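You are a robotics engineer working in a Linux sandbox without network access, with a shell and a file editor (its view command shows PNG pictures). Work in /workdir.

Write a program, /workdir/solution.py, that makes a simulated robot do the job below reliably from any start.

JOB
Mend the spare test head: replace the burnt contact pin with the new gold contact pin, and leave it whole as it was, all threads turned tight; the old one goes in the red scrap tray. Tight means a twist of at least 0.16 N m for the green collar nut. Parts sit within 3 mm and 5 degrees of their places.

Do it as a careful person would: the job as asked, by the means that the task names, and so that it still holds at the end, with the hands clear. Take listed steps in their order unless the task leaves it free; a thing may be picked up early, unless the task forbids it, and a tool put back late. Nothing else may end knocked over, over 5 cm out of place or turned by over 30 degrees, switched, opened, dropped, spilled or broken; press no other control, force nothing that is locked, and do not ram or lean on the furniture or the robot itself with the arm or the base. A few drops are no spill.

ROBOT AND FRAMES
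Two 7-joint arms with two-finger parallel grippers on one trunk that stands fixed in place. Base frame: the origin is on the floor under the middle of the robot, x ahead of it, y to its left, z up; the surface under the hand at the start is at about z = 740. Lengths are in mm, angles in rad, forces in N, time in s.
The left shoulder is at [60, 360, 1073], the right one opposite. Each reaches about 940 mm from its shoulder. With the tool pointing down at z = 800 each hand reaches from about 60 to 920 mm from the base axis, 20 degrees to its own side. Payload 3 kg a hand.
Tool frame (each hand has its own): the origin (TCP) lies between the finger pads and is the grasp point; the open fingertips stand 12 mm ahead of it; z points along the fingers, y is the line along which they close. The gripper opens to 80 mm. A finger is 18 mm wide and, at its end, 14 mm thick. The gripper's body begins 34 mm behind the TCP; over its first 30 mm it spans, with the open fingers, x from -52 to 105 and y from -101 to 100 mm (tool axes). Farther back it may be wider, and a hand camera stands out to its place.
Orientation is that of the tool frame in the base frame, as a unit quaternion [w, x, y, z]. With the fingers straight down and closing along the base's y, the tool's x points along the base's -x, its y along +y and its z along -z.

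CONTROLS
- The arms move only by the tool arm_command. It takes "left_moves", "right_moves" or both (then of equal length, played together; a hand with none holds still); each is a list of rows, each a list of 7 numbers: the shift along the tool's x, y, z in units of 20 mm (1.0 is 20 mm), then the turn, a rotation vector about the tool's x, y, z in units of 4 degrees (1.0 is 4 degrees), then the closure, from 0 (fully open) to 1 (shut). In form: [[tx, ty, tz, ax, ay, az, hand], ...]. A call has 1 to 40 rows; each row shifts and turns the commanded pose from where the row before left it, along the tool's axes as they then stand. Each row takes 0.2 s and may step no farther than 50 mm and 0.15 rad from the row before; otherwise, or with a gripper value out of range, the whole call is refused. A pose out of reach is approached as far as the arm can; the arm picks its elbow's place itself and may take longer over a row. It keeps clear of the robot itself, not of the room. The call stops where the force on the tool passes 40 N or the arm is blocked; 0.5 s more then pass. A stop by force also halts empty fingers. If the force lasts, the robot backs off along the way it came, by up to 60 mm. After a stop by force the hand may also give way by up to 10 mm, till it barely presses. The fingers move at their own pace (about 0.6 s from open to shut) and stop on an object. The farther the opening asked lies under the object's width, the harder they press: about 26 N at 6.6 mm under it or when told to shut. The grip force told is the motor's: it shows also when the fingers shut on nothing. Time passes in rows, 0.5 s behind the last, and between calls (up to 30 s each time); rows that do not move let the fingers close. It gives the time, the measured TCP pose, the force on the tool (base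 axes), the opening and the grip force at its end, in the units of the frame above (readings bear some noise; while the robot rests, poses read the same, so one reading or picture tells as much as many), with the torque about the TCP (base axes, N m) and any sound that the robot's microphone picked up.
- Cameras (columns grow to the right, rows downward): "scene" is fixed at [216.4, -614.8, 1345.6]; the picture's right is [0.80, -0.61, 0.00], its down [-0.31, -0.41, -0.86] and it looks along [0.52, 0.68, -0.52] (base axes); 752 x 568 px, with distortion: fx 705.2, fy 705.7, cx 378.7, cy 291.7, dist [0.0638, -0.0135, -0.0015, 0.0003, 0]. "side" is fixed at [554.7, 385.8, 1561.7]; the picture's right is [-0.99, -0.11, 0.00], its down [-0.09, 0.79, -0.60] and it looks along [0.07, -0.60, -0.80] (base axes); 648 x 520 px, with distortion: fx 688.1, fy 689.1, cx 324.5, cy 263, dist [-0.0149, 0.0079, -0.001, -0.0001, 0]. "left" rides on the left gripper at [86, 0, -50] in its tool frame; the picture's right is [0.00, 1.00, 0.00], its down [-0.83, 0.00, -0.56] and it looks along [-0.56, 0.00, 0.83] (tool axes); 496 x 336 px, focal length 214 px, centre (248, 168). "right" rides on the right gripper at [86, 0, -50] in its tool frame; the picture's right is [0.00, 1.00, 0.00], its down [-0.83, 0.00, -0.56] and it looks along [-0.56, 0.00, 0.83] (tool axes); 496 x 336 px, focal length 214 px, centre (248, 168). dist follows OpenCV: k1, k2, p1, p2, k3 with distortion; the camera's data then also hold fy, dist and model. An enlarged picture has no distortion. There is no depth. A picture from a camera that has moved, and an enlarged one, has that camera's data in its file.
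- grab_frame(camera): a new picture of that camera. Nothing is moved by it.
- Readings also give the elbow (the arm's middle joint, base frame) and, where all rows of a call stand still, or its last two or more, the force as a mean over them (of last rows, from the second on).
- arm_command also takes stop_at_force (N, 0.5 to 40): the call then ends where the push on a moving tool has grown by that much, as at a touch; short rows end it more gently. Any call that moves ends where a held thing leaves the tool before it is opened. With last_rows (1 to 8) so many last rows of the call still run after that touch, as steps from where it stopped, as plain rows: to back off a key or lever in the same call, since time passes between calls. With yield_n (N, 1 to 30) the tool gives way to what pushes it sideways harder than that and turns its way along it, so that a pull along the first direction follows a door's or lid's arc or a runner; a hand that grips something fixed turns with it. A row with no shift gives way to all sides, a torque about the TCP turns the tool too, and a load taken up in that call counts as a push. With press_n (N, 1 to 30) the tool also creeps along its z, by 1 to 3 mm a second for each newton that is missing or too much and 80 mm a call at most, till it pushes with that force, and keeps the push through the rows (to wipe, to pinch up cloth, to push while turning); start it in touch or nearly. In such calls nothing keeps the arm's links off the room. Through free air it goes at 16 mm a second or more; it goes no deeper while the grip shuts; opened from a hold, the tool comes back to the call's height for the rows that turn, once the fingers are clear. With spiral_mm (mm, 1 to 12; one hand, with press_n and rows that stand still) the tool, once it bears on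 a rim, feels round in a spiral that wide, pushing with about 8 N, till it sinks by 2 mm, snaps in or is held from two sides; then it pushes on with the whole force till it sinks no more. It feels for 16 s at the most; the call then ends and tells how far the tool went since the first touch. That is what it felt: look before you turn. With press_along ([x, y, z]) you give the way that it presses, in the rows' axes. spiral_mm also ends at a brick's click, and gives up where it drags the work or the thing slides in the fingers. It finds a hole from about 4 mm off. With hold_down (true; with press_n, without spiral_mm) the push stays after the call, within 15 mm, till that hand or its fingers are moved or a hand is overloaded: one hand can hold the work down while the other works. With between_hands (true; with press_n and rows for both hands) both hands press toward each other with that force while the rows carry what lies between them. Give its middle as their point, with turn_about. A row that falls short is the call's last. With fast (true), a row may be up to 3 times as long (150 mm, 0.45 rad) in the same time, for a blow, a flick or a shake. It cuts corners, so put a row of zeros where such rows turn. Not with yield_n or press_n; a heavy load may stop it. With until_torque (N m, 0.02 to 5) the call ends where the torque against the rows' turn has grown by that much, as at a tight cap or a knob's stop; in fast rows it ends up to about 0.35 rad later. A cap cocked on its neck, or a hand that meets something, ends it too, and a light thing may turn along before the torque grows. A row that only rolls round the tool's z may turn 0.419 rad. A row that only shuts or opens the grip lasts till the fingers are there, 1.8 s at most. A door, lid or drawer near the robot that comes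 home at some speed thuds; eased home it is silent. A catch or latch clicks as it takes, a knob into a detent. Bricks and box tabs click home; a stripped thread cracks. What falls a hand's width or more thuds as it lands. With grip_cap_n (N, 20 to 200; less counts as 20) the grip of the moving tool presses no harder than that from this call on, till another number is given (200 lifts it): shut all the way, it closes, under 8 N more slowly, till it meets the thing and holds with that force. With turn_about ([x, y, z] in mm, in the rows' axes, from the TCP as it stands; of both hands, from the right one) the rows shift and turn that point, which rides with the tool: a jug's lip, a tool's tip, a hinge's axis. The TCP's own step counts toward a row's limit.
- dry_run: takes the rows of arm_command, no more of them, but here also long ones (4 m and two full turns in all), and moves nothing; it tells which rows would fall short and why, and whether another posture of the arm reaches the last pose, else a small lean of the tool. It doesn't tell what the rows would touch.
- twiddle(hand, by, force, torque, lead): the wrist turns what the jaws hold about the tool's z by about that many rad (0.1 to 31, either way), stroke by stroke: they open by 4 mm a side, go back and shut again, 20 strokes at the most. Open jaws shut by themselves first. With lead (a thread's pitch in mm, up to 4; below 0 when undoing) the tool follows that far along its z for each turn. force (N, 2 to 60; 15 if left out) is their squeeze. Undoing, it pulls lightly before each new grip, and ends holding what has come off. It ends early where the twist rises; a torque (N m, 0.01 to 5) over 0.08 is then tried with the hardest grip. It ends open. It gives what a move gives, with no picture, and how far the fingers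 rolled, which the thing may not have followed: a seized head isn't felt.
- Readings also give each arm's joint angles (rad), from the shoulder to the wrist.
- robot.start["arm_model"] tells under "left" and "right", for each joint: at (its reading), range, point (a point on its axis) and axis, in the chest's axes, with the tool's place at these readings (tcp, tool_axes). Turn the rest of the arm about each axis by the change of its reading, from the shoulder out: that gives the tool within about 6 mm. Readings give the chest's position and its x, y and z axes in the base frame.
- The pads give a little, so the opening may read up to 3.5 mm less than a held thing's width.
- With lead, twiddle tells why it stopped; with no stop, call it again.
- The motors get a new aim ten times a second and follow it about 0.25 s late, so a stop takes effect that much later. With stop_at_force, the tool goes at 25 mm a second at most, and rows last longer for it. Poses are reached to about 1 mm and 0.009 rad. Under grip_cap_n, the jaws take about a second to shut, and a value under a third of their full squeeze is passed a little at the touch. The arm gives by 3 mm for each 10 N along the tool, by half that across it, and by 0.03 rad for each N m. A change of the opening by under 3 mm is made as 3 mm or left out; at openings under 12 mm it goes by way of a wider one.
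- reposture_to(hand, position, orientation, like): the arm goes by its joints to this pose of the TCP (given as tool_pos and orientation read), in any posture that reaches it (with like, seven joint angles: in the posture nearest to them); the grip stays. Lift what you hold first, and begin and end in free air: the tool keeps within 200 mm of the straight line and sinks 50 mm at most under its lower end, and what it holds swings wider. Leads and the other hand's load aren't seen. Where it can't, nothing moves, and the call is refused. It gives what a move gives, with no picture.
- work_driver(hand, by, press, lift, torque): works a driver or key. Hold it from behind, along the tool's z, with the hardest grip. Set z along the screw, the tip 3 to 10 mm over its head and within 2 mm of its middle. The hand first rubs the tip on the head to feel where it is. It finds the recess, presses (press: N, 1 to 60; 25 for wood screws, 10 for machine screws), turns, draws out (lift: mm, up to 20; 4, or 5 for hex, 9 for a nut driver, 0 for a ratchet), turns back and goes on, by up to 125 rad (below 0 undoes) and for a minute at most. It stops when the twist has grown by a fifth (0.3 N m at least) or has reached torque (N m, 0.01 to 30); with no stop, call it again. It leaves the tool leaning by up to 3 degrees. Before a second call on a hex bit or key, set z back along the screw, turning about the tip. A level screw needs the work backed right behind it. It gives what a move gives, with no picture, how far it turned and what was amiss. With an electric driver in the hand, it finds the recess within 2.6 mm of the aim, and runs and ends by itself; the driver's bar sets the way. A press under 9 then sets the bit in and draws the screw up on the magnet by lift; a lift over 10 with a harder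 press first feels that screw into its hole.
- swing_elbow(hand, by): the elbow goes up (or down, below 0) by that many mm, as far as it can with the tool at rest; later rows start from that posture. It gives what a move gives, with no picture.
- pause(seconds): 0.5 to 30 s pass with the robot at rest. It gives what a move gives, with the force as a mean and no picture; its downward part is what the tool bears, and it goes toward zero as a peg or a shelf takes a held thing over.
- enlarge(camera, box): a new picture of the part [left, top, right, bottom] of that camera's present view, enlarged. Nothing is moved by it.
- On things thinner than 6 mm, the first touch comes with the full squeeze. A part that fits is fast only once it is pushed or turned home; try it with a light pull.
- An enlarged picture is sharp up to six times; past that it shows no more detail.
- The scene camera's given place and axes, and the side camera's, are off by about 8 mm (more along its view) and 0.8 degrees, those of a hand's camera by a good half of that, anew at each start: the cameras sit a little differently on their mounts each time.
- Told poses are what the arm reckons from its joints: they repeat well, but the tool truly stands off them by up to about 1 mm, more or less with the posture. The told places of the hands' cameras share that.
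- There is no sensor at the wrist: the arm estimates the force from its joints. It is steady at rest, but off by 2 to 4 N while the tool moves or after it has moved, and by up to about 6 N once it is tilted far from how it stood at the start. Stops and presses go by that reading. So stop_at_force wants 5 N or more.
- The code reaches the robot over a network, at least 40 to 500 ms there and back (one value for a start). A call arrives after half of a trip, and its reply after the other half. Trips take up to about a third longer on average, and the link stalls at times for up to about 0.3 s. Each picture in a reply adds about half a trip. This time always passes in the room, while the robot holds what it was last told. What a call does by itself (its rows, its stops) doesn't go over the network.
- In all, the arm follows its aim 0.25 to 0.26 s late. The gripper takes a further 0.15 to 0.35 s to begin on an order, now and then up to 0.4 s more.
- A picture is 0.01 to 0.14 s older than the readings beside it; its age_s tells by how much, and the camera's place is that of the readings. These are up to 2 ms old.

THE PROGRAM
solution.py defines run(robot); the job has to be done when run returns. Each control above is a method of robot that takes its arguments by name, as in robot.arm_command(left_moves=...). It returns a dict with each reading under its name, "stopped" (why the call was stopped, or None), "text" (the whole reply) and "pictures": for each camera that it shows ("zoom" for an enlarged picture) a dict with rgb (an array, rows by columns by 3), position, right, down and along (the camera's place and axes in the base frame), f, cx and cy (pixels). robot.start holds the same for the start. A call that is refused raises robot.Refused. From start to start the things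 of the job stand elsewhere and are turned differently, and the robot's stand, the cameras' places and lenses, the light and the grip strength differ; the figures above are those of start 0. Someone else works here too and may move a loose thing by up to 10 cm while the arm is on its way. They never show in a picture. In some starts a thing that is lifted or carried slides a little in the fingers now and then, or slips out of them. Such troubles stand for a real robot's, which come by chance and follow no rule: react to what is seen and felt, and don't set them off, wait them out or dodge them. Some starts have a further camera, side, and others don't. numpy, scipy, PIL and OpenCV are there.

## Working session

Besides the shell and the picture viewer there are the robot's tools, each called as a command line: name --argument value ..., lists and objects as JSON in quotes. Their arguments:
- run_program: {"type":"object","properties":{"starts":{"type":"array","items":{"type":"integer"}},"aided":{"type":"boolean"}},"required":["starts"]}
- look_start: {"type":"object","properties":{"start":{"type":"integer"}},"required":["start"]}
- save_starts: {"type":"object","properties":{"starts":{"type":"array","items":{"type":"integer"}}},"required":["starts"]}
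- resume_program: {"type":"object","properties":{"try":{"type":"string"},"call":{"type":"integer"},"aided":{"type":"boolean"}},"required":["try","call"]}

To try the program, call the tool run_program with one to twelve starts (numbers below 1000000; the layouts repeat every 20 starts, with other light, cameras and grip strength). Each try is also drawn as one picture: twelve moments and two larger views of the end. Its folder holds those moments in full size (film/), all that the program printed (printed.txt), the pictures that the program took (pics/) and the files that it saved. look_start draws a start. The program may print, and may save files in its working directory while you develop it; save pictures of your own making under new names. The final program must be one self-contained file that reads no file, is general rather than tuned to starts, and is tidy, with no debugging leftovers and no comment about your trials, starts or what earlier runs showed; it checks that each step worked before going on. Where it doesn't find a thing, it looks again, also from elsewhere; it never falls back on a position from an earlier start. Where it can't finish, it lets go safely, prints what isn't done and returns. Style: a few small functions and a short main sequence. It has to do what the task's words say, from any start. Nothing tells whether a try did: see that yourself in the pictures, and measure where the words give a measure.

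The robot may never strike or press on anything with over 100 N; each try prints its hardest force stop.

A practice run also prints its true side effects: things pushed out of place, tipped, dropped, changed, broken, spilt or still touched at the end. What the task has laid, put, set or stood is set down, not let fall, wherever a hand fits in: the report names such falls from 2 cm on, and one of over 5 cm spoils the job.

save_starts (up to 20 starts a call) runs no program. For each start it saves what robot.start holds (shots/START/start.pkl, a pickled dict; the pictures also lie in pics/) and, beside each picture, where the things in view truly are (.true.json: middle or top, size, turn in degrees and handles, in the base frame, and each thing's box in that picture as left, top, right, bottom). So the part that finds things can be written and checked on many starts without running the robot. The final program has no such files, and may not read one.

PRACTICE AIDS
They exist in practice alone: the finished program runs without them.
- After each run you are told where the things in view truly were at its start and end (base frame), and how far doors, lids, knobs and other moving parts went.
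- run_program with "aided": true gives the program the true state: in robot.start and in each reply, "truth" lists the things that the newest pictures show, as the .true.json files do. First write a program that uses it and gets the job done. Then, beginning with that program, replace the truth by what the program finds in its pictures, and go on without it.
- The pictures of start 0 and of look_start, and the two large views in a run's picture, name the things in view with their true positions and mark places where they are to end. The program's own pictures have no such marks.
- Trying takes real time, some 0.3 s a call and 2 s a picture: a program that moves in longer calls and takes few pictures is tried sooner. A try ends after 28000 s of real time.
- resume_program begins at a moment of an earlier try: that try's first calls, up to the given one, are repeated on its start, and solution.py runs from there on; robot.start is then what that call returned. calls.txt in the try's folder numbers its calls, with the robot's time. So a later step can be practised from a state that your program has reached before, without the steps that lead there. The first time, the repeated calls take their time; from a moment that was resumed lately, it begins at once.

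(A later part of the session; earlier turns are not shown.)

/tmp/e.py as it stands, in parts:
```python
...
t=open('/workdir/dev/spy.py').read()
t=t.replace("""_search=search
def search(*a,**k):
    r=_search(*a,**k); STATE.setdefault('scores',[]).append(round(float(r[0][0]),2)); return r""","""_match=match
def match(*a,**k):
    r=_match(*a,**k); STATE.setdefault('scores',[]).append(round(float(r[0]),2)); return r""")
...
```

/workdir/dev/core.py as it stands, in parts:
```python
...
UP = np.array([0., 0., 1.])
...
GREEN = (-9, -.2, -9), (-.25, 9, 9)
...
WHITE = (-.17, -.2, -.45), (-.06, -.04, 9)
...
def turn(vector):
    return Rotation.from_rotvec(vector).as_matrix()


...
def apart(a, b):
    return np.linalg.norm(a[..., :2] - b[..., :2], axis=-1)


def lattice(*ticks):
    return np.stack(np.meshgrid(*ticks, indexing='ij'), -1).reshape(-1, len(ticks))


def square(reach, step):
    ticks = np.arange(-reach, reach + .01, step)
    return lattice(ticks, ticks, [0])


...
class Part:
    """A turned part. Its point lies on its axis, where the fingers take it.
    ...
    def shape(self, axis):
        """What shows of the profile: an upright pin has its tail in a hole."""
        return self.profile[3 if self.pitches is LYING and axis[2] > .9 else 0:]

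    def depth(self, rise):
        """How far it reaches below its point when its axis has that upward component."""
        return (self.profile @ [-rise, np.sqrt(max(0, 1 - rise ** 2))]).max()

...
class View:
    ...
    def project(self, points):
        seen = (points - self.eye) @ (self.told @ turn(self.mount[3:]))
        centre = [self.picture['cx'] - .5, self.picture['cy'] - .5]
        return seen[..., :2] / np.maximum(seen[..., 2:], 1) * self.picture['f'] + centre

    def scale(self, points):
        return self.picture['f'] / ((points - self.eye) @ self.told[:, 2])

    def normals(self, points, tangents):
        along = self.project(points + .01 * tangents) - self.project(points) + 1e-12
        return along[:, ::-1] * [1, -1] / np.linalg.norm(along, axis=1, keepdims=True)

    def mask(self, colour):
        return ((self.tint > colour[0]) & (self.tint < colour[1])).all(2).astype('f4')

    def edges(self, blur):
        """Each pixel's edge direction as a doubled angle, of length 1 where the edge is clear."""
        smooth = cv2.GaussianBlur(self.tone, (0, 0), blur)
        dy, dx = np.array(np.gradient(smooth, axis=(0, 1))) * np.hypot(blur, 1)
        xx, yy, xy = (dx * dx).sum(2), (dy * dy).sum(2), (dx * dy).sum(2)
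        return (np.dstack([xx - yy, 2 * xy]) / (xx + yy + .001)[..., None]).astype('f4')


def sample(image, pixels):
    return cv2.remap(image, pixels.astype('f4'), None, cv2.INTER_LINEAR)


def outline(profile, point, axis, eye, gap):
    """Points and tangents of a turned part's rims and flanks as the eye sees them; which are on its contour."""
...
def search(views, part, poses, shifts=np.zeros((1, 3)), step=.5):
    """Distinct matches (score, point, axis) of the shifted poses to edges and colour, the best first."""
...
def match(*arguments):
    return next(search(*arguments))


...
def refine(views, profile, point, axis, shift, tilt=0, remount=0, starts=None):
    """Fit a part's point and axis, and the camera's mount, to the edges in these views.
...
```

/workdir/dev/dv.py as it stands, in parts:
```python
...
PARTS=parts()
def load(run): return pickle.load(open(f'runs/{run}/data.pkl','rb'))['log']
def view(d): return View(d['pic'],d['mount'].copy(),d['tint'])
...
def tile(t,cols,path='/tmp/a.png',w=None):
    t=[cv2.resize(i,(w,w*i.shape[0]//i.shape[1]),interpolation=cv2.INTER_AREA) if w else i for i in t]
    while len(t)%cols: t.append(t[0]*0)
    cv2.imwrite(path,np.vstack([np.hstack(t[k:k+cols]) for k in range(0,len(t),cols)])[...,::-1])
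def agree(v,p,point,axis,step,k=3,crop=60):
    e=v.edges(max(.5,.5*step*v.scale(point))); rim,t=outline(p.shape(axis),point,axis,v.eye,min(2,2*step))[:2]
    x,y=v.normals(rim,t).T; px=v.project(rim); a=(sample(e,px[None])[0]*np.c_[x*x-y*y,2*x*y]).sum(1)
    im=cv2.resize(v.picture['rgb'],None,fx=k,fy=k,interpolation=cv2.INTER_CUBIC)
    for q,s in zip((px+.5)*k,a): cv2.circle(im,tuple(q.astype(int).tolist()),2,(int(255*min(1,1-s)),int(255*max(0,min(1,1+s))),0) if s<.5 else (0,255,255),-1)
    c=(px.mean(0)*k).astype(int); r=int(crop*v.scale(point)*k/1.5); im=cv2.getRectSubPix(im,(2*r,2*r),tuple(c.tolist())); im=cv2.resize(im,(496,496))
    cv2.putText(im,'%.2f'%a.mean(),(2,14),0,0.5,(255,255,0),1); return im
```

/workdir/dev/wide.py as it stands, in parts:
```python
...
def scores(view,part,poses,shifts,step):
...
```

```bash
cd /workdir && cat > dev/fit1.py <<'E'
import sys; sys.path.insert(0,'dev')
from dv import *
import core
C=pickle.load(open('dev/cases.pkl','rb'))
def sphere(gap):
    return np.array([turn(a*UP)@[np.sin(t),0,np.cos(t)] for t in np.radians(np.arange(0,181,gap)) for a in np.linspace(0,2*np.pi,int(360/gap*np.sin(t)+.5) or 1,endpoint=False)])
def fit(part,views,spot,step=1.5,gap=22.5,K=8,verbose=False):
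    A=sphere(gap); poses=[(spot+part.depth(a[2])*UP-part.middle*a*[1,1,0],a) for a in A]
    shifts=lattice(*[np.arange(-9,9.1,step)]*2,np.arange(-1,12,step*1.5))
    R=[]
    for s0,point,axis in islice(search(views,part,poses,shifts,step),K):
        for st in (1.5,1,1):
            axes=[turn(v)@axis for v in .1*st*square(1,1)[:,:2]@null_space([axis]).T]
            s1,point,axis=match(views,part,[(point+part.middle*(axis-o),o) for o in axes],st*lattice(*[np.arange(-2,3)*.7]*3),st)
        point,axis=refine(views,part.shape(axis),point,axis,[1,1,1],.1)
        R.append((match(views,part,[(point,axis)])[0],point,axis,s0,s1))
    return R
if __name__=='__main__':
    rng=np.random.default_rng(0)
    for k in map(int,sys.argv[1].split(',')):
        c=C[k]; p=PARTS[c['name']]; V=[view(d) for d in c['views']]; t=np.array(c['truth']['centre'],float)
        spot=np.r_[t[:2]+rng.uniform(-5,5,2),c['truth']['foot_top_z'][0]]; t0=time.time()
        R=fit(p,V,spot)
        print(k,c['name'],c['truth']['tilt'],'%.0fs'%(time.time()-t0),' | '.join('%.2f %.2f %.2f t%d e%.0f'%(r[3],r[4],r[0],np.degrees(np.arccos(np.clip(r[2][2],-1,1))),np.linalg.norm(r[1]+p.middle*r[2]-t)) for r in R),flush=True)
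E
(python dev/fit1.py 18,34,17,29,12,38,9 > /tmp/o1 &  python dev/fit1.py 3,11,14,16,31,33,5,25 > /tmp/o2; wait); cat /tmp/o1 /tmp/o2
```

```text
18 nose sleeve 95 13s 0.34 0.37 0.30 t122 e6 | 0.31 0.36 0.31 t106 e9 | 0.30 0.29 0.25 t20 e1 | 0.29 0.43 0.53 t94 e1 | 0.28 0.26 0.17 t158 e6 | 0.27 0.27 0.24 t154 e7 | 0.25 0.27 0.24 t29 e2 | 0.25 0.32 0.29 t90 e18
34 nose sleeve 137 13s 0.52 0.66 0.65 t135 e1 | 0.48 0.51 0.47 t47 e2 | 0.37 0.34 0.29 t24 e9 | 0.36 0.34 0.29 t115 e6 | 0.35 0.32 0.24 t25 e7 | 0.34 0.34 0.30 t106 e8 | 0.33 0.33 0.29 t153 e9 | 0.31 0.33 0.29 t62 e6
17 nose sleeve 95 13s 0.35 0.35 0.33 t113 e11 | 0.34 0.33 0.30 t130 e2 | 0.32 0.32 0.31 t156 e7 | 0.30 0.30 0.27 t42 e4 | 0.29 0.30 0.28 t9 e7 | 0.28 0.31 0.26 t64 e18 | 0.27 0.29 0.25 t60 e13 | 0.27 0.30 0.26 t66 e18
29 nose sleeve 0 13s 0.60 0.66 0.70 t0 e1 | 0.43 0.39 0.31 t173 e1 | 0.28 0.28 0.25 t103 e3 | 0.27 0.30 0.23 t146 e7 | 0.27 0.31 0.25 t96 e5 | 0.26 0.35 0.42 t12 e3 | 0.26 0.33 0.35 t16 e4 | 0.25 0.29 0.25 t71 e5
12 nose sleeve 0 12s 0.56 0.59 0.62 t0 e2 | 0.39 0.42 0.40 t172 e4 | 0.29 0.28 0.26 t90 e1 | 0.28 0.28 0.24 t79 e6 | 0.27 0.29 0.26 t90 e3 | 0.27 0.27 0.25 t87 e3 | 0.27 0.29 0.26 t135 e7 | 0.25 0.35 0.39 t16 e4
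38 collar nut 0 11s 0.93 0.91 0.88 t0 e2 | 0.70 0.65 0.57 t178 e1 | 0.42 0.43 0.30 t151 e7 | 0.42 0.42 0.33 t40 e11 | 0.41 0.46 0.38 t29 e4 | 0.41 0.41 0.29 t150 e8 | 0.40 0.42 0.33 t29 e10 | 0.37 0.37 0.31 t141 e7
9 gold pin 90 9s 0.48 0.59 0.72 t89 e2 | 0.43 0.67 0.71 t90 e2 | 0.37 0.42 0.37 t74 e4 | 0.28 0.40 0.31 t60 e12 | 0.24 0.31 0.28 t121 e17 | 0.24 0.30 0.25 t77 e11 | 0.21 0.34 0.30 t68 e18 | 0.19 0.22 0.14 t35 e19
3 insulator 0 9s 0.91 0.91 0.89 t0 e2 | 0.74 0.73 0.73 t179 e2 | 0.51 0.62 0.63 t13 e3 | 0.47 0.62 0.83 t2 e2 | 0.40 0.44 0.39 t147 e5 | 0.38 0.46 0.40 t147 e7 | 0.36 0.42 0.37 t147 e4 | 0.35 0.46 0.39 t161 e5
11 insulator 90 9s 0.57 0.68 0.69 t90 e2 | 0.53 0.66 0.73 t91 e2 | 0.48 0.45 0.39 t118 e4 | 0.40 0.38 0.31 t117 e7 | 0.38 0.42 0.36 t51 e7 | 0.38 0.64 0.73 t91 e2 | 0.36 0.38 0.21 t73 e5 | 0.35 0.43 0.40 t42 e3
14 insulator 90 9s 0.62 0.71 0.73 t91 e2 | 0.62 0.72 0.76 t90 e2 | 0.48 0.45 0.40 t132 e8 | 0.47 0.49 0.41 t133 e3 | 0.42 0.43 0.35 t50 e6 | 0.41 0.40 0.30 t66 e8 | 0.38 0.43 0.40 t41 e4 | 0.35 0.35 0.28 t115 e4
16 insulator 90 9s 0.72 0.75 0.77 t91 e1 | 0.68 0.72 0.68 t86 e1 | 0.52 0.55 0.48 t128 e4 | 0.51 0.54 0.45 t147 e6 | 0.45 0.44 0.33 t71 e6 | 0.43 0.47 0.44 t157 e3 | 0.41 0.47 0.44 t22 e4 | 0.40 0.43 0.29 t112 e7
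31 insulator 90 10s 0.73 0.73 0.74 t91 e1 | 0.71 0.70 0.73 t91 e2 | 0.43 0.45 0.38 t120 e2 | 0.38 0.45 0.37 t113 e3 | 0.36 0.35 0.24 t74 e7 | 0.34 0.36 0.32 t43 e5 | 0.33 0.40 0.46 t77 e2 | 0.28 0.33 0.31 t114 e7
33 insulator 90 8s 0.52 0.71 0.69 t88 e1 | 0.49 0.67 0.63 t91 e1 | 0.39 0.44 0.37 t108 e3 | 0.38 0.42 0.67 t91 e1 | 0.31 0.36 0.31 t25 e1 | 0.30 0.34 0.30 t59 e2 | 0.28 0.29 0.27 t115 e6 | 0.27 0.30 0.22 t63 e9
5 burnt pin 90 9s 0.71 0.71 0.79 t90 e2 | 0.40 0.40 0.36 t103 e9 | 0.26 0.25 0.23 t69 e6 | 0.23 0.34 0.34 t117 e7 | 0.22 0.22 0.19 t20 e22 | 0.17 0.20 0.15 t157 e28 | 0.16 0.19 0.17 t55 e19 | 0.16 0.20 0.18 t24 e33
25 gold pin 90 9s 0.41 0.59 0.64 t89 e1 | 0.41 0.47 0.38 t80 e5 | 0.32 0.32 0.31 t78 e8 | 0.23 0.28 0.23 t110 e9 | 0.18 0.28 0.30 t57 e17 | 0.18 0.18 0.15 t51 e14 | 0.16 0.13 0.06 t136 e26 | 0.15 0.17 0.14 t47 e18
```

```bash
cd /workdir && cat > dev/fit2.py <<'E'
import sys; sys.path.insert(0,'dev')
from dv import *
import core
from fit1 import C,sphere
B=12
def maps(view,blur,slack):
    e=view.edges(blur); a=np.arange(B)*2*np.pi/B
    m=(e@np.array([np.cos(a),np.sin(a)],'f4'))
    k=int(slack)*2+1
    m=cv2.dilate(m,cv2.getStructuringElement(cv2.MORPH_ELLIPSE,(k,k)))
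    return m
PAR=dict(blur=.3,slack=.75,sub=.5,col=3)
def search2(views,part,poses,shifts=np.zeros((1,3)),step=.5):
    points,axes=map(np.array,zip(*poses)); scores=np.zeros((len(poses),len(shifts)))
    for view in views:
        sc=view.scale(points[0]); m=maps(view,max(.5,min(PAR['blur'],.5*step)*sc),PAR['slack']*step*sc*(step>.5))
        m=m-PAR['sub']*m.mean(2,keepdims=True)
        coloured=view.mask(part.colour)
        if part.colour!=GREEN: m[cv2.dilate(view.mask(GREEN),np.ones((7,7)))>0]=0
        H=m.shape[0]; m=np.vstack(m.transpose(2,0,1))
        for score,point,axis in zip(scores,points,axes):
            rim,tangents,contour=outline(part.shape(axis),point,axis,view.eye,min(2,2*step))
            inner=rim-.3*np.cross(axis,np.cross(rim-point,axis))
            x,y=view.normals(rim,tangents).T; b=np.round(np.arctan2(y,x)/np.pi*B)%B
            px=view.project(rim+shifts[:,None]); px[...,1]=px[...,1].clip(0,H-1)+b*H
            along=sample(m,px); tinted=sample(coloured,view.project(inner[::3]+shifts[:,None]))
            score+=np.average(along,1,np.where(contour,1,min(1,part.width/20)**2))*np.minimum(1,PAR['col']*tinted.mean(1))/len(views)
    points=points[:,None]+shifts
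    while True:
        best=np.unravel_index(scores.argmax(),scores.shape)
        yield scores[best],points[best],axes[best[0]]
        scores[(apart(points,points[best])<15)&(axes@axes[best[0]]>.8)[:,None]]=0
def coarse(part,views,spot,step=1.5,gap=22.5,K=5):
    A=sphere(gap); poses=[(spot+part.depth(a[2])*UP-part.middle*a*[1,1,0],a) for a in A]
    shifts=lattice(*[np.arange(-9,9.1,step)]*2,np.arange(-1,12,step*1.5))
    return list(islice(search2(views,part,poses,shifts,step),K))
if __name__=='__main__':
  for par in sys.argv[2:]:
    PAR.update(eval('dict(%s)'%par)); print(PAR)
    rng=np.random.default_rng(0)
    for k in map(int,sys.argv[1].split(',')):
        c=C[k]; p=PARTS[c['name']]; V=[view(d) for d in c['views']]; t=np.array(c['truth']['centre'],float)
        spot=np.r_[t[:2]+rng.uniform(-5,5,2),c['truth']['foot_top_z'][0]]; t0=time.time()
        R=coarse(p,V,spot,PAR.get('step',1.5),PAR.get('gap',22.5))
        print(k,c['name'],c['truth']['tilt'],'%.0fs'%(time.time()-t0),' | '.join('%.2f t%d e%.0f'%(r[0],np.degrees(np.arccos(np.clip(r[2][2],-1,1))),np.linalg.norm(r[1]+p.middle*r[2]-t)) for r in R),flush=True)
E
(python dev/fit2.py 18,17,34 sub=0 sub=.5 sub=1 sub=.5,col=10 sub=.5,col=10,slack=.5 > /tmp/o1 &  python dev/fit2.py 18,17,34 gap=15,sub=0 sub=1 sub=0,slack=.4,blur=.2 slack=0,blur=.4,col=10 > /tmp/o2; wait); cat /tmp/o1 /tmp/o2
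```

```text
{'blur': 0.3, 'slack': 0.75, 'sub': 0, 'col': 3}
18 nose sleeve 95 4s 0.77 t90 e1 | 0.64 t135 e4 | 0.63 t90 e3 | 0.62 t112 e7 | 0.59 t22 e6
17 nose sleeve 95 3s 0.61 t90 e1 | 0.58 t112 e7 | 0.55 t157 e6 | 0.55 t67 e2 | 0.54 t112 e6
34 nose sleeve 137 4s 0.84 t135 e2 | 0.75 t45 e3 | 0.58 t135 e9 | 0.56 t67 e2 | 0.56 t45 e3
{'blur': 0.3, 'slack': 0.75, 'sub': 0.5, 'col': 3}
18 nose sleeve 95 4s 0.49 t90 e1 | 0.43 t112 e6 | 0.41 t112 e7 | 0.39 t90 e3 | 0.37 t22 e3
17 nose sleeve 95 3s 0.43 t112 e7 | 0.41 t90 e1 | 0.41 t157 e6 | 0.38 t67 e16 | 0.38 t112 e5
34 nose sleeve 137 3s 0.60 t135 e2 | 0.54 t45 e3 | 0.42 t135 e9 | 0.40 t22 e8 | 0.39 t112 e6
{'blur': 0.3, 'slack': 0.75, 'sub': 1, 'col': 3}
18 nose sleeve 95 3s 0.23 t112 e7 | 0.23 t112 e6 | 0.21 t90 e1 | 0.19 t22 e3 | 0.18 t67 e14
17 nose sleeve 95 4s 0.29 t112 e8 | 0.26 t157 e6 | 0.24 t112 e5 | 0.24 t67 e16 | 0.23 t45 e4
34 nose sleeve 137 4s 0.37 t135 e3 | 0.33 t45 e2 | 0.26 t135 e9 | 0.24 t22 e7 | 0.24 t112 e7
{'blur': 0.3, 'slack': 0.75, 'sub': 0.5, 'col': 10}
18 nose sleeve 95 3s 0.49 t90 e1 | 0.43 t112 e6 | 0.42 t112 e8 | 0.40 t90 e3 | 0.37 t22 e3
17 nose sleeve 95 3s 0.43 t112 e7 | 0.41 t90 e1 | 0.41 t112 e2 | 0.41 t157 e6 | 0.38 t67 e15
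34 nose sleeve 137 3s 0.60 t135 e2 | 0.54 t45 e3 | 0.42 t135 e9 | 0.40 t22 e8 | 0.40 t112 e7
{'blur': 0.3, 'slack': 0.5, 'sub': 0.5, 'col': 10}
18 nose sleeve 95 3s 0.47 t90 e1 | 0.40 t112 e5 | 0.39 t112 e8 | 0.36 t90 e3 | 0.34 t22 e3
17 nose sleeve 95 4s 0.42 t112 e8 | 0.39 t112 e9 | 0.38 t157 e6 | 0.38 t90 e1 | 0.36 t67 e15
34 nose sleeve 137 3s 0.59 t135 e2 | 0.51 t45 e5 | 0.38 t22 e8 | 0.37 t112 e7 | 0.37 t135 e9
{'blur': 0.3, 'slack': 0.75, 'sub': 0, 'col': 3, 'gap': 15}
18 nose sleeve 95 8s 0.77 t90 e1 | 0.67 t75 e1 | 0.67 t119 e7 | 0.63 t105 e7 | 0.61 t150 e3
17 nose sleeve 95 8s 0.62 t90 e1 | 0.59 t119 e7 | 0.58 t75 e1 | 0.55 t29 e6 | 0.55 t119 e5
34 nose sleeve 137 7s 0.88 t135 e0 | 0.77 t45 e3 | 0.58 t105 e4 | 0.58 t135 e8 | 0.58 t75 e10
{'blur': 0.3, 'slack': 0.75, 'sub': 1, 'col': 3, 'gap': 15}
18 nose sleeve 95 9s 0.25 t119 e8 | 0.25 t105 e8 | 0.20 t75 e15 | 0.19 t90 e1 | 0.18 t59 e7
17 nose sleeve 95 7s 0.30 t119 e7 | 0.26 t150 e6 | 0.26 t105 e6 | 0.26 t29 e6 | 0.24 t75 e17
34 nose sleeve 137 8s 0.40 t135 e1 | 0.35 t45 e2 | 0.25 t14 e8 | 0.25 t105 e7 | 0.24 t135 e8
{'blur': 0.2, 'slack': 0.4, 'sub': 0, 'col': 3, 'gap': 15}
18 nose sleeve 95 8s 0.70 t90 e1 | 0.60 t119 e7 | 0.58 t75 e2 | 0.56 t105 e9 | 0.53 t150 e3
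17 nose sleeve 95 7s 0.48 t119 e5 | 0.44 t90 e1 | 0.43 t105 e6 | 0.43 t29 e6 | 0.41 t150 e5
34 nose sleeve 137 7s 0.79 t135 e0 | 0.65 t45 e2 | 0.48 t105 e4 | 0.48 t135 e8 | 0.46 t59 e6
{'blur': 0.4, 'slack': 0, 'sub': 0, 'col': 10, 'gap': 15}
18 nose sleeve 95 7s 0.33 t119 e4 | 0.31 t105 e7 | 0.30 t90 e1 | 0.27 t14 e7 | 0.26 t29 e6
17 nose sleeve 95 8s 0.36 t119 e5 | 0.30 t105 e6 | 0.30 t29 e6 | 0.29 t150 e5 | 0.27 t75 e17
34 nose sleeve 137 8s 0.55 t135 e2 | 0.44 t45 e3 | 0.30 t105 e7 | 0.30 t15 e10 | 0.29 t119 e6
```

```bash
cd /workdir && cat > dev/fit3.py <<'E'
import sys; sys.path.insert(0,'dev')
from dv import *
from fit1 import C,sphere
import fit2; from fit2 import search2,coarse
fit2.PAR.update(sub=0,blur=.25)
def fit(part,views,spot,K=4):
    R=[]
    for s0,point,axis in coarse(part,views,spot,K=K):
        for st in (1.5,1):
            axes=[turn(v)@axis for v in .09*st*square(1,1)[:,:2]@null_space([axis]).T]
            s1,point,axis=next(search2(views,part,[(point+part.middle*(axis-o),o) for o in axes],st*lattice(*[np.arange(-2,3)*.7]*3),st))
        point,axis=refine(views,part.shape(axis),point,axis,[1,1,1],.1)
        R.append((next(search2(views,part,[(point,axis)]))[0],point,axis,s0,s1))
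    return sorted(R,key=lambda r:-r[0])
if __name__=='__main__':
    rng=np.random.default_rng(0); T=[]
    for k in map(int,sys.argv[1].split(',')):
        c=C[k]; p=PARTS[c['name']]; V=[view(d) for d in c['views']]; t=np.array(c['truth']['centre'],float)
        spot=np.r_[t[:2]+rng.uniform(-5,5,2),c['truth']['foot_top_z'][0]]; t0=time.time()
        R=fit(p,V,spot)
        print(k,c['name'],c['truth']['tilt'],c['truth']['yaw'],'%.0fs'%(time.time()-t0),' | '.join('%.2f %.2f %.2f t%d a%d e%.0f'%(r[3],r[4],r[0],np.degrees(np.arccos(np.clip(r[2][2],-1,1))),np.degrees(np.arctan2(r[2][1],r[2][0])),np.linalg.norm(r[1]+p.middle*r[2]-t)) for r in R),flush=True)
        for r in R[:2]:
            for v in V: T.append(cv2.resize(agree(v,p,r[1],r[2],.5,crop=32),(330,330)))
    tile(T,6)
E
python dev/fit3.py 11,14,16,31,33
```

```text
11 insulator 90 144.0 4s 0.81 0.87 0.73 t91 a-125 e2 | 0.83 0.86 0.68 t90 a53 e2 | 0.63 0.64 0.37 t117 a-109 e5 | 0.61 0.57 0.23 t72 a-1 e5
14 insulator 90 151.0 4s 0.84 0.89 0.75 t90 a-118 e2 | 0.84 0.87 0.72 t91 a60 e2 | 0.62 0.65 0.42 t114 a-105 e4 | 0.61 0.58 0.37 t133 a35 e9
16 insulator 90 177.0 4s 0.92 0.92 0.77 t91 a-92 e1 | 0.90 0.88 0.67 t86 a88 e1 | 0.68 0.66 0.48 t128 a71 e4 | 0.66 0.64 0.47 t134 a-72 e4
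31 insulator 90 -47.0 4s 0.92 0.90 0.73 t91 a43 e1 | 0.90 0.88 0.72 t91 a-136 e2 | 0.55 0.61 0.44 t111 a37 e2 | 0.56 0.65 0.40 t110 a-125 e2
33 insulator 90 101.0 3s 0.78 0.92 0.68 t88 a11 e1 | 0.76 0.88 0.63 t91 a-169 e1 | 0.55 0.58 0.43 t106 a10 e1 | 0.58 0.58 0.36 t119 a-165 e3
```

View /tmp/a.png

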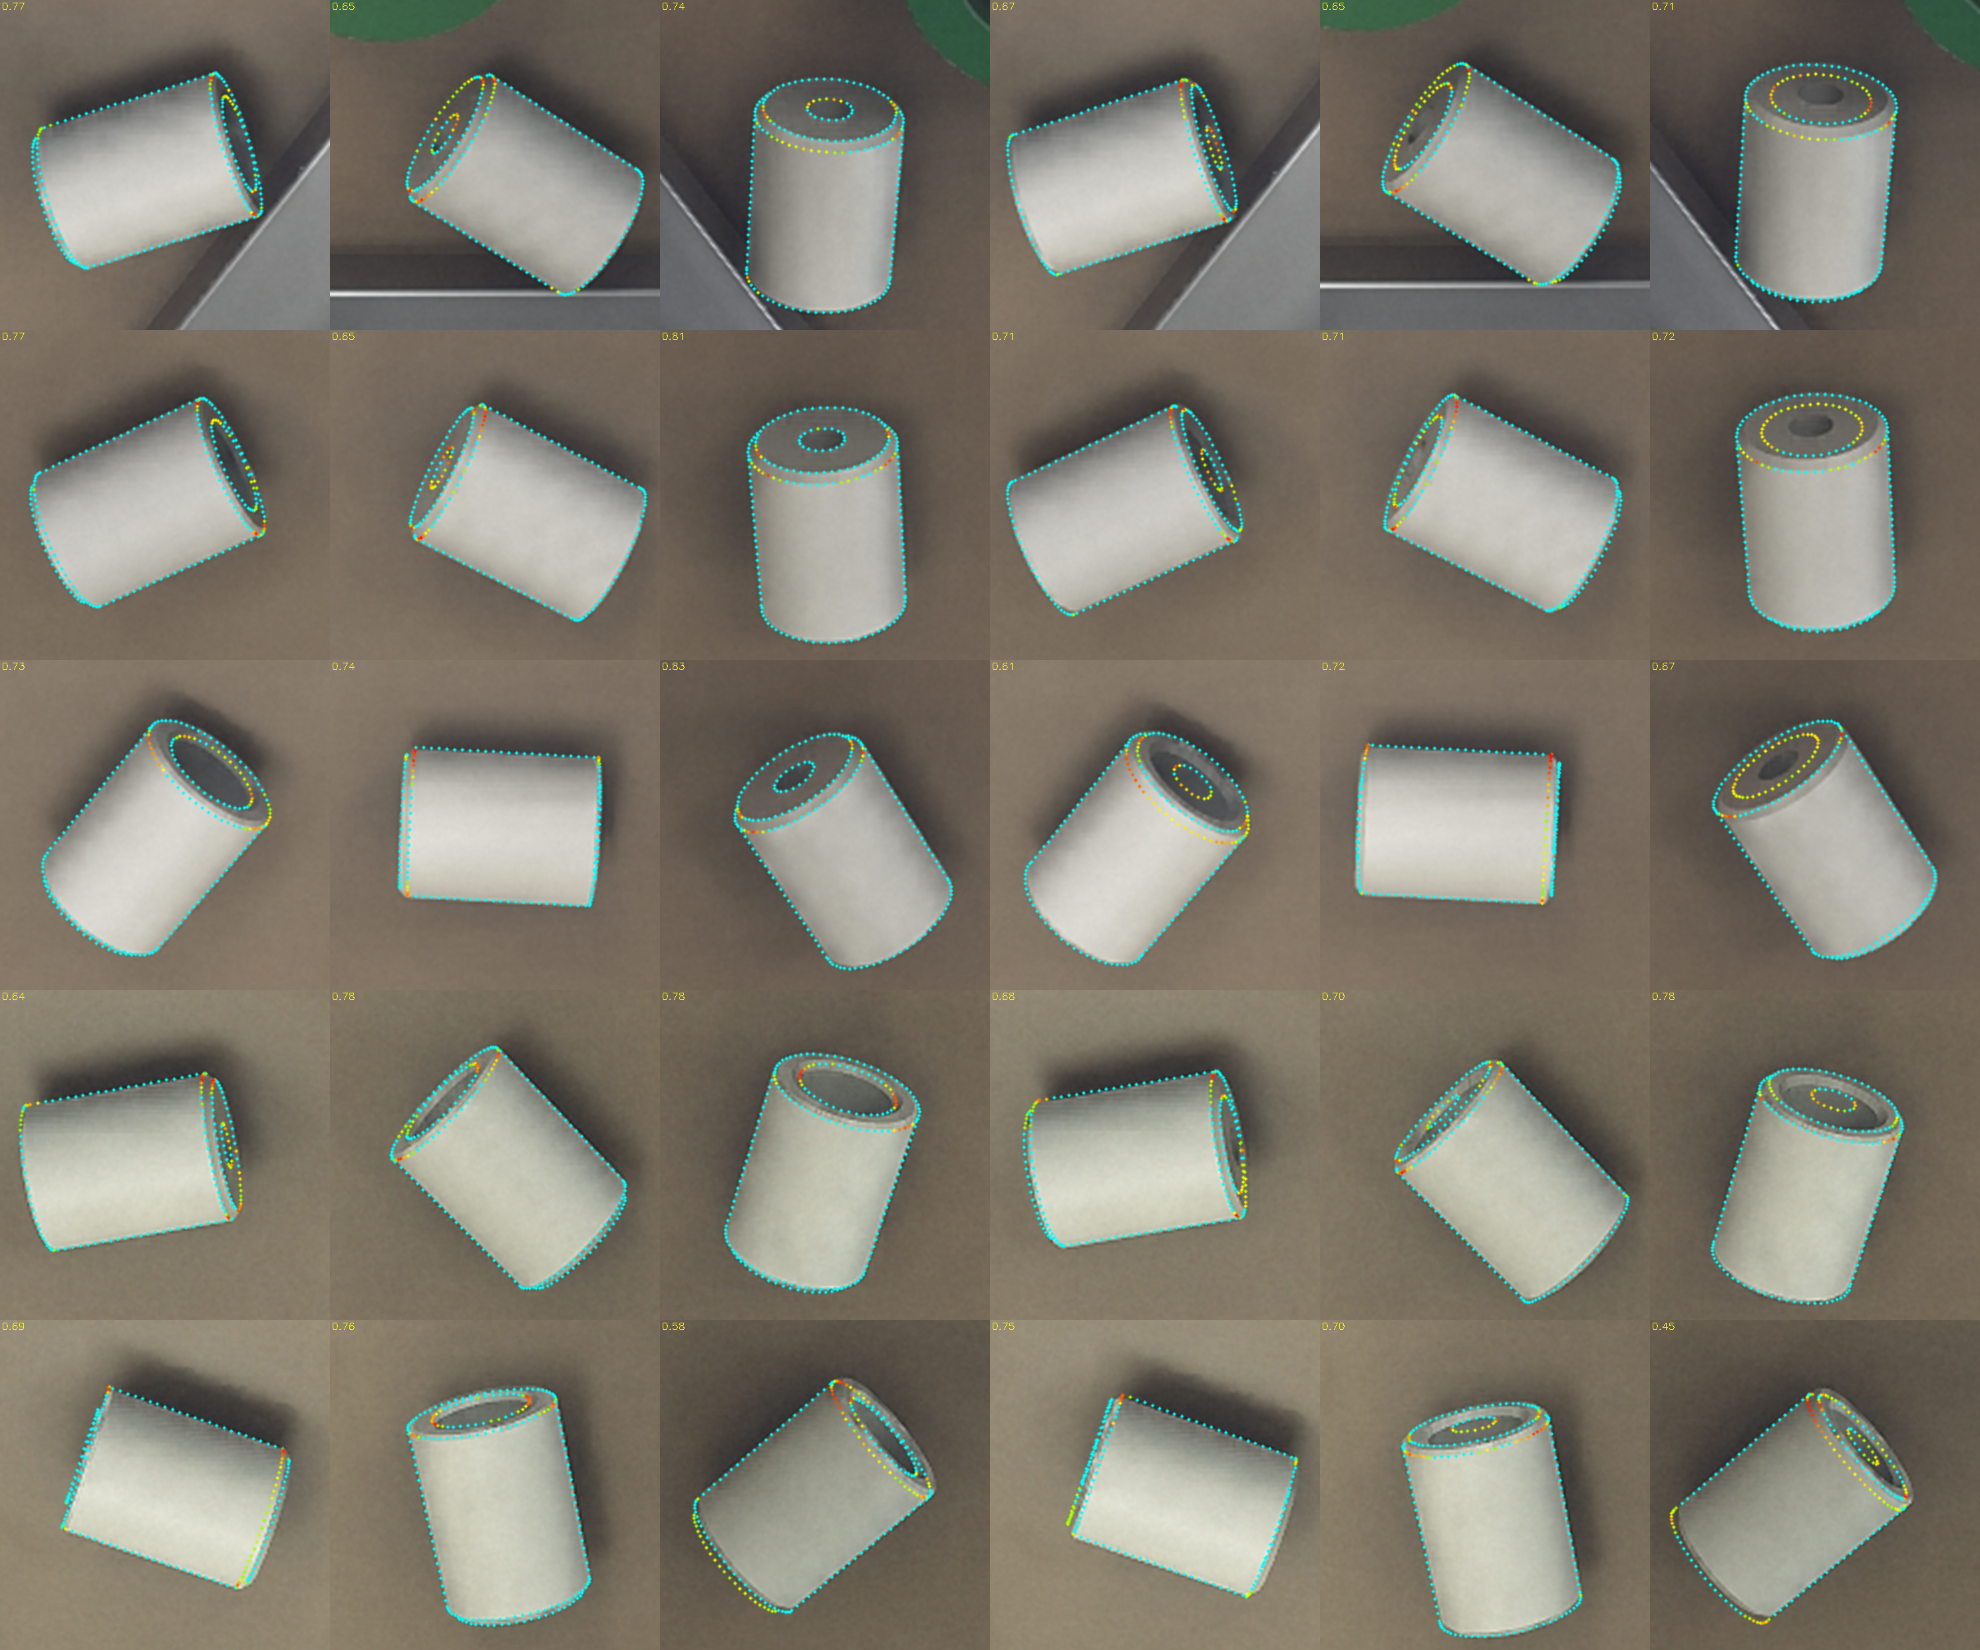

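```bash
cd /workdir && cat > /tmp/p.py <<'E'
import sys; sys.path.insert(0,'dev')
from fit3 import *
S=[]
for k in (11,14,16,31,33,10,13,15,30,32,3):
    c=C[k]; p=PARTS['insulator']; V=[view(d) for d in c['views']]; t=np.array(c['truth']['centre'],float)
    r=fit(p,V,np.r_[t[:2],740])[0]; a=np.radians(c['truth']['yaw']+90); tr=np.array([np.cos(a),np.sin(a),0]) if c['truth']['tilt'] else UP
    S.append((V,r[1]+p.middle*r[2],r[2]*np.sign(r[2]@tr)))
top=[(23.9, 9.5), (25, 8.5), (25, 2.9)]
for prof in ([(0,6.3),(.4,9.5)],[(0,7),(.4,9.5)],[(0,7.4),(.4,9.5)],[(0,7.8),(.4,9.5)],[(0,7.4),(0,8.7),(.8,9.5)],[(0,7.4),(0,8.5),(1.1,9.5)],[(0,6.3),(0,7.4),(0,8.5),(1.1,9.5)],[(0,6.3),(0,7.4),(.4,9.5)]):
    p=Part('i',WHITE,prof+top,grip=16); out=[]
    for V,m,a in S:
        sc=[]
        for ax in (a,-a):
            pt,ax=refine(V,p.profile,m-p.middle*ax,ax,[1,1,1],.1); sc.append(next(search2(V,p,[(pt,ax)]))[0])
        out.append(sc)
    out=np.array(out); print(prof,out[:,0].mean().round(3),((out[:,0]-out[:,1])*100).round(),flush=True)
E
python /tmp/p.py
```

```text
[(0, 6.3), (0.4, 9.5)] 0.731 [ 5.  3.  9.  1. -5. -2. -0.  3. 10. -4. 16.]
[(0, 7), (0.4, 9.5)] 0.738 [ 6.  3. 11.  5. -6. -1. -0.  3. 11. -4. 18.]
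[(0, 7.4), (0.4, 9.5)] 0.738 [ 6.  3. 10.  5. -6. -2. -1.  3. 10. -5. 17.]
[(0, 7.8), (0.4, 9.5)] 0.738 [ 5.  2. 10.  5. -4. -2. -2.  3. 10. -4. 13.]
[(0, 7.4), (0, 8.7), (0.8, 9.5)] 0.731 [ 6.  4.  6.  4. -2. -0.  1.  3.  4. -0. 17.]
[(0, 7.4), (0, 8.5), (1.1, 9.5)] 0.711 [ 4.  2.  4.  1. -1. -0.  2.  3.  3. -1. 16.]
[(0, 6.3), (0, 7.4), (0, 8.5), (1.1, 9.5)] 0.705 [ 8.  5.  6. -2.  0.  1.  4.  4.  2.  0. 26.]
[(0, 6.3), (0, 7.4), (0.4, 9.5)] 0.728 [ 9.  6. 10.  2. -3. -0.  1.  4.  9. -3. 29.]
```

```bash
cd /workdir && grep -n -B6 -A6 "stop " runs/022_start13/printed.txt | cut -c1-260 | sed -n 1,120p
```

```text
47- 469.9 #70 scan burnt pin: [ 559. -134.  745.] 24 cpu 8 -> 0.69 mid [ 559.1 -134.1  750.7] tilt 90.3 | err [0.1 1.9 0.7] true tilt 90 0.69/90* 0.59/88* 0.44/105 0.36/92*
48- 469.9 #70 seek burnt pin: mid [ 559.1 -134.1  750.7] tilt 90.3 | err [0.1 1.9 0.7] true tilt 90
49- 487.4 #72 confirm gold pin: True [0.58] mid [645.7 274.8 776.3] tilt 0.0 | err [-0.3  0.8  1.3] true tilt 0
50- 487.4 #73 plan gold pin: left grasp [645.7 274.8 776.8] [-0.  0.] touch 0 spot [550.1  91.1 788.3] n 1 lee 10 dry 9
51- 492.2 #74 confirm gold pin: True [0.57] mid [645.5 274.8 776.3] tilt 0.0 | err [-0.5  0.8  1.3] true tilt 0
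52- 502.9 #74 pick gold pin: w 11.2 hold [ 0.4  0.2 -0.3]
53:      stop 508.9 from [645.9 274.7 776.4] of 26 [562.5, 114.1, 844.8] F [0.7, 1.1, 0.3] w 0.0 stopped in row 25 (left hand): the held thing left the tool; the commanded pose is now the 
54-Trying again: the gold pin slipped out of the fingers.
55- 525.0 #77 scan gold pin: [550.  91. 788.] 24 cpu 3 -> 0.00  
56- 537.5 #80 scan gold pin: [562. 114. 740.] 70 cpu 6 -> 0.60 mid [569.  130.9 780.1] tilt 0.0 | err [-1.   1.9  1.1] true tilt 0 0.60/0* 0.60/0* 0.30/180
57- 553.9 #83 scan gold pin: [569. 131. 751.] 24 cpu 9 -> 0.68 mid [569.2 131.4 780. ] tilt 0.0 | err [-0.8  2.4  1. ] true tilt 0 0.68/0* 0.64/0* 0.64/0* 0.63/0* 0.33/180 0.33/180
58- 553.9 #83 seek gold pin: mid [569.2 131.4 780. ] tilt 0.0 | err [-0.8  2.4  1. ] true tilt 0
59- 566.2 #84 plan gold pin: right grasp [569.2 131.4 780.5] [30.  0.] touch 7 spot [549.6  91.7 788.3] n 1 lee 10 dry 11
--
87- 753.1 #112 scan gold pin: [361.  40. 741.] 24 cpu 8 -> 0.68 mid [360.9  40.7 747.3] tilt 90.1 | err [-0.1  1.7  1.3] true tilt 90 0.68/90* 0.55/88* 0.40/96* 0.35/89
88- 753.1 #112 seek gold pin: mid [360.9  40.7 747.3] tilt 90.1 | err [-0.1  1.7  1.3] true tilt 90
89- 764.3 #113 plan gold pin: right grasp [360.7  40.2 757.4] [59.9 15. ] touch 0 spot [549.6  91.7 788.3] n 1 lee 10 dry 17
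90- 769.8 #114 confirm gold pin: True [0.73] mid [360.3  38.7 747.3] tilt 90.1 | err [-0.7 -0.3  1.3] true tilt 90
91- 780.5 #114 pick gold pin: w 10.4 hold [ 2.2  0.1 10. ]
92- 787.2 #115 inspect gold pin: [0.57] hold [0.4 0.9 9.1] axis [ 55.1  -0.3 -15.8] mid [551.4  90.9 843.9] tilt 1.1 | err [ 0.4 -0.1  0.9] true tilt 1
93:      stop 798.5 from [554.1  82.3 832.6] of 3 [554.0, 81.9, 820.9] F [1.4, 2.1, 0.6] w 10.4 stopped in row 3 (right hand): it sank and bears again, or is held from two sides; the commanded pose is now the measured one n row 3 (right hand): it sank and bear
94- 805.8 #115 lower gold pin: [550.6  90.1 818. ] tool [-59.3 -74.2]
95- 809.5 #116 confirm gold pin: True [0.73] mid [549.5  91.5 817.5] tilt 0.0 | err [-0.5  1.5  0.5] true tilt 0
96- 817.5 #118 confirm insulator: True [0.89] mid [441.1 156.3 753.3] tilt 0.0 | err [0.1 1.3 0.3] true tilt 0
97- 817.5 #119 plan insulator: left grasp [441.1 156.3 756.8] [-0.  0.] touch 0 spot [550.1  91.1 802. ] n 1 lee 10 dry 19
98- 822.5 #120 confirm insulator: True [0.88] mid [440.6 156.3 753.3] tilt 0.0 | err [-0.4  1.3  0.3] true tilt 0
99- 833.2 #120 pick insulator: w 18.5 hold [-0.3 -0.5  0.2]
--
120- 969.6 #137 scan insulator: [382.  11. 740.] 24 cpu 4 -> 0.73 mid [383.9  14.  750.4] tilt 91.0 | err [-0.1  2.   1.4] true tilt 90 0.73/91* 0.72/90* 0.40/12*
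121- 969.6 #137 seek insulator: mid [383.9  14.  750.4] tilt 91.0 | err [-0.1  2.   1.4] true tilt 90
122- 976.7 #138 plan insulator: right grasp [385.7  17.1 757.6] [ 60.8 -30. ] touch 4 spot [549.6  91.7 802. ] n 1 lee 10 dry 24
123- 982.6 #139 confirm insulator: True [0.72] mid [384.   13.4 750.4] tilt 91.0 | err [-0.   1.4  1.4] true tilt 90
124- 993.5 #139 pick insulator: w 18.0 hold [-3.7 -0.3  6.2]
125-1000.7 #140 inspect insulator: [0.43] hold [-2.   1.4  6.6] axis [-50.2   0.4 -27.7] mid [550.9  93.7 871.2] tilt 0.6 | err [-1.1  1.7 -1.8] true tilt 179
126:      stop 1013.7 from [543.4  93.4 863.1] of 3 [541.9, 95.6, 838.2] F [-3.5, 1.0, 1.2] w 18.0 stopped in row 3 (right hand): it sank and bears again, or is held from two sides; the commanded pose is now the measured one  (right hand): it sank and bears ag
127-Trying again: the insulator stopped 18 mm short.
128-1025.5 #142 inspect insulator: [0.44] hold [-0.5  1.1  7.7] axis [-50.4   1.5 -27.2] mid [549.9  92.8 870.4] tilt 1.7 | err [-3.1  2.8 -2.6] true tilt 176
129:      stop 1047.8 from [543.1  93.4 863.4] of 3 [542.0, 93.1, 863.2] F [-2.2, 3.3, 5.6] w 17.5 None 
130-Trying again: the insulator stopped 42 mm short.
131-      dry right hand would fall short: row 7, 8 (row 7: the arm is stretched; short by 13.0 mm and 0.367 rad; no clear p
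132-1061.2 #144 inspect insulator: [0.39] hold [-2.7 -0.4  8.9] axis [-49.2   0.3 -29.4] mid [391.6 133.2 836.2] tilt 1.9 | err [-0.4 -0.8  0.2] true tilt 176
133:      stop 1068.6 from [391.  123.5 841.3] of 37 [391.6, 124.3, 798.6] F [-2.0, 2.2, 1.6] w 17.5 stopped in row 25 (right hand): the force on the tool passed its limit at 40 N (the readin 
134-Trying again: the insulator stopped 40 mm short.
135-1085.3 #146 inspect insulator: [0.41] hold [-2.9 -0.2  9.3] axis [-49.3   0.1 -29.2] mid [392.7  10.7 834.7] tilt 2.2 | err [-0.3 -1.3 -1.3] true tilt 176
136:      stop 1099.7 from [390.9  -3.5 931.3] of 15 [390.9, 4.5, 905.0] F [-1.4, 0.2, -0.3] w 0.0 stopped in row 10 (right hand): the held thing left the tool; the commanded pose is now th 
137-Trying again: the insulator slipped out of the fingers.
138-1109.3 #149 scan insulator: [391.   4. 740.] 70 cpu 13 -> 0.76 mid [392.8   7.  749.5] tilt 90.6 | err [-0.2  1.   0.5] true tilt 90 0.76/90* 0.71/90* 0.49/161* 0.40/23 0.40/19 0.36/180
139-1131.7 #152 scan insulator: [393.   3. 740.] 24 cpu 4 -> 0.74 mid [393.    7.  749.4] tilt 91.3 | err [0.  1.  0.4] true tilt 90 0.74/91* 0.71/86* 0.45/162*
140-1131.7 #152 seek insulator: mid [393.    7.  749.4] tilt 91.3 | err [0.  1.  0.4] true tilt 90
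141-1138.6 #153 plan insulator: right grasp [392.9   3.5 756.6] [87.4 30. ] touch 0 spot [549.6  91.7 802. ] n 1 lee 10 dry 30
142-1145.1 #154 confirm insulator: True [0.79] mid [392.8   4.7 749.4] tilt 91.3 | err [-0.2 -1.3  0.4] true tilt 90
143-1155.8 #154 pick insulator: w 18.4 hold [4.  0.8 6.1]
144-1163.2 #155 inspect insulator: [0.71] hold [2.2 0.8 4.8] axis [ 49.9   0.3 -28.1] mid [551.9  90.3 873.2] tilt 0.9 | err [1.9 0.3 0.2] true tilt 4
145:      stop 1175.4 from [554.1  87.9 837. ] of 3 [555.6, 87.4, 818.9] F [0.6, 1.1, 2.9] w 17.6 stopped in row 3 (right hand): it sank and bears again, or is held from two sides; the commanded pose is now the measured one  the hardest at 40 N stopped in row 
146-1182.5 #155 lower insulator: [551.4  90.8 818. ] tool [-30.1 -60.3]
147-1185.3 #156 confirm insulator: True [0.82] mid [549.8  90.4 814.5] tilt 0.0 | err [-0.2  1.4 -0.5] true tilt 0
148-1188.1 #158 confirm nose sleeve: True [0.69] mid [460.6 -16.  754.5] tilt 0.0 | err [-0.4  1.  -0.5] true tilt 0
149-1188.1 #159 plan nose sleeve: right grasp [460.6 -16.  757.5] [0. 0.] touch 0 spot [549.6  91.7 802. ] n 1 lee 10 dry 32
150-1193.0 #160 confirm nose sleeve: True [0.65] mid [460.5 -15.9 754.5] tilt 0.0 | err [-0.5  1.1 -0.5] true tilt 0
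151-1204.1 #160 pick nose sleeve: w 24.8 hold [ 0.6 -0.1  0.2]
```

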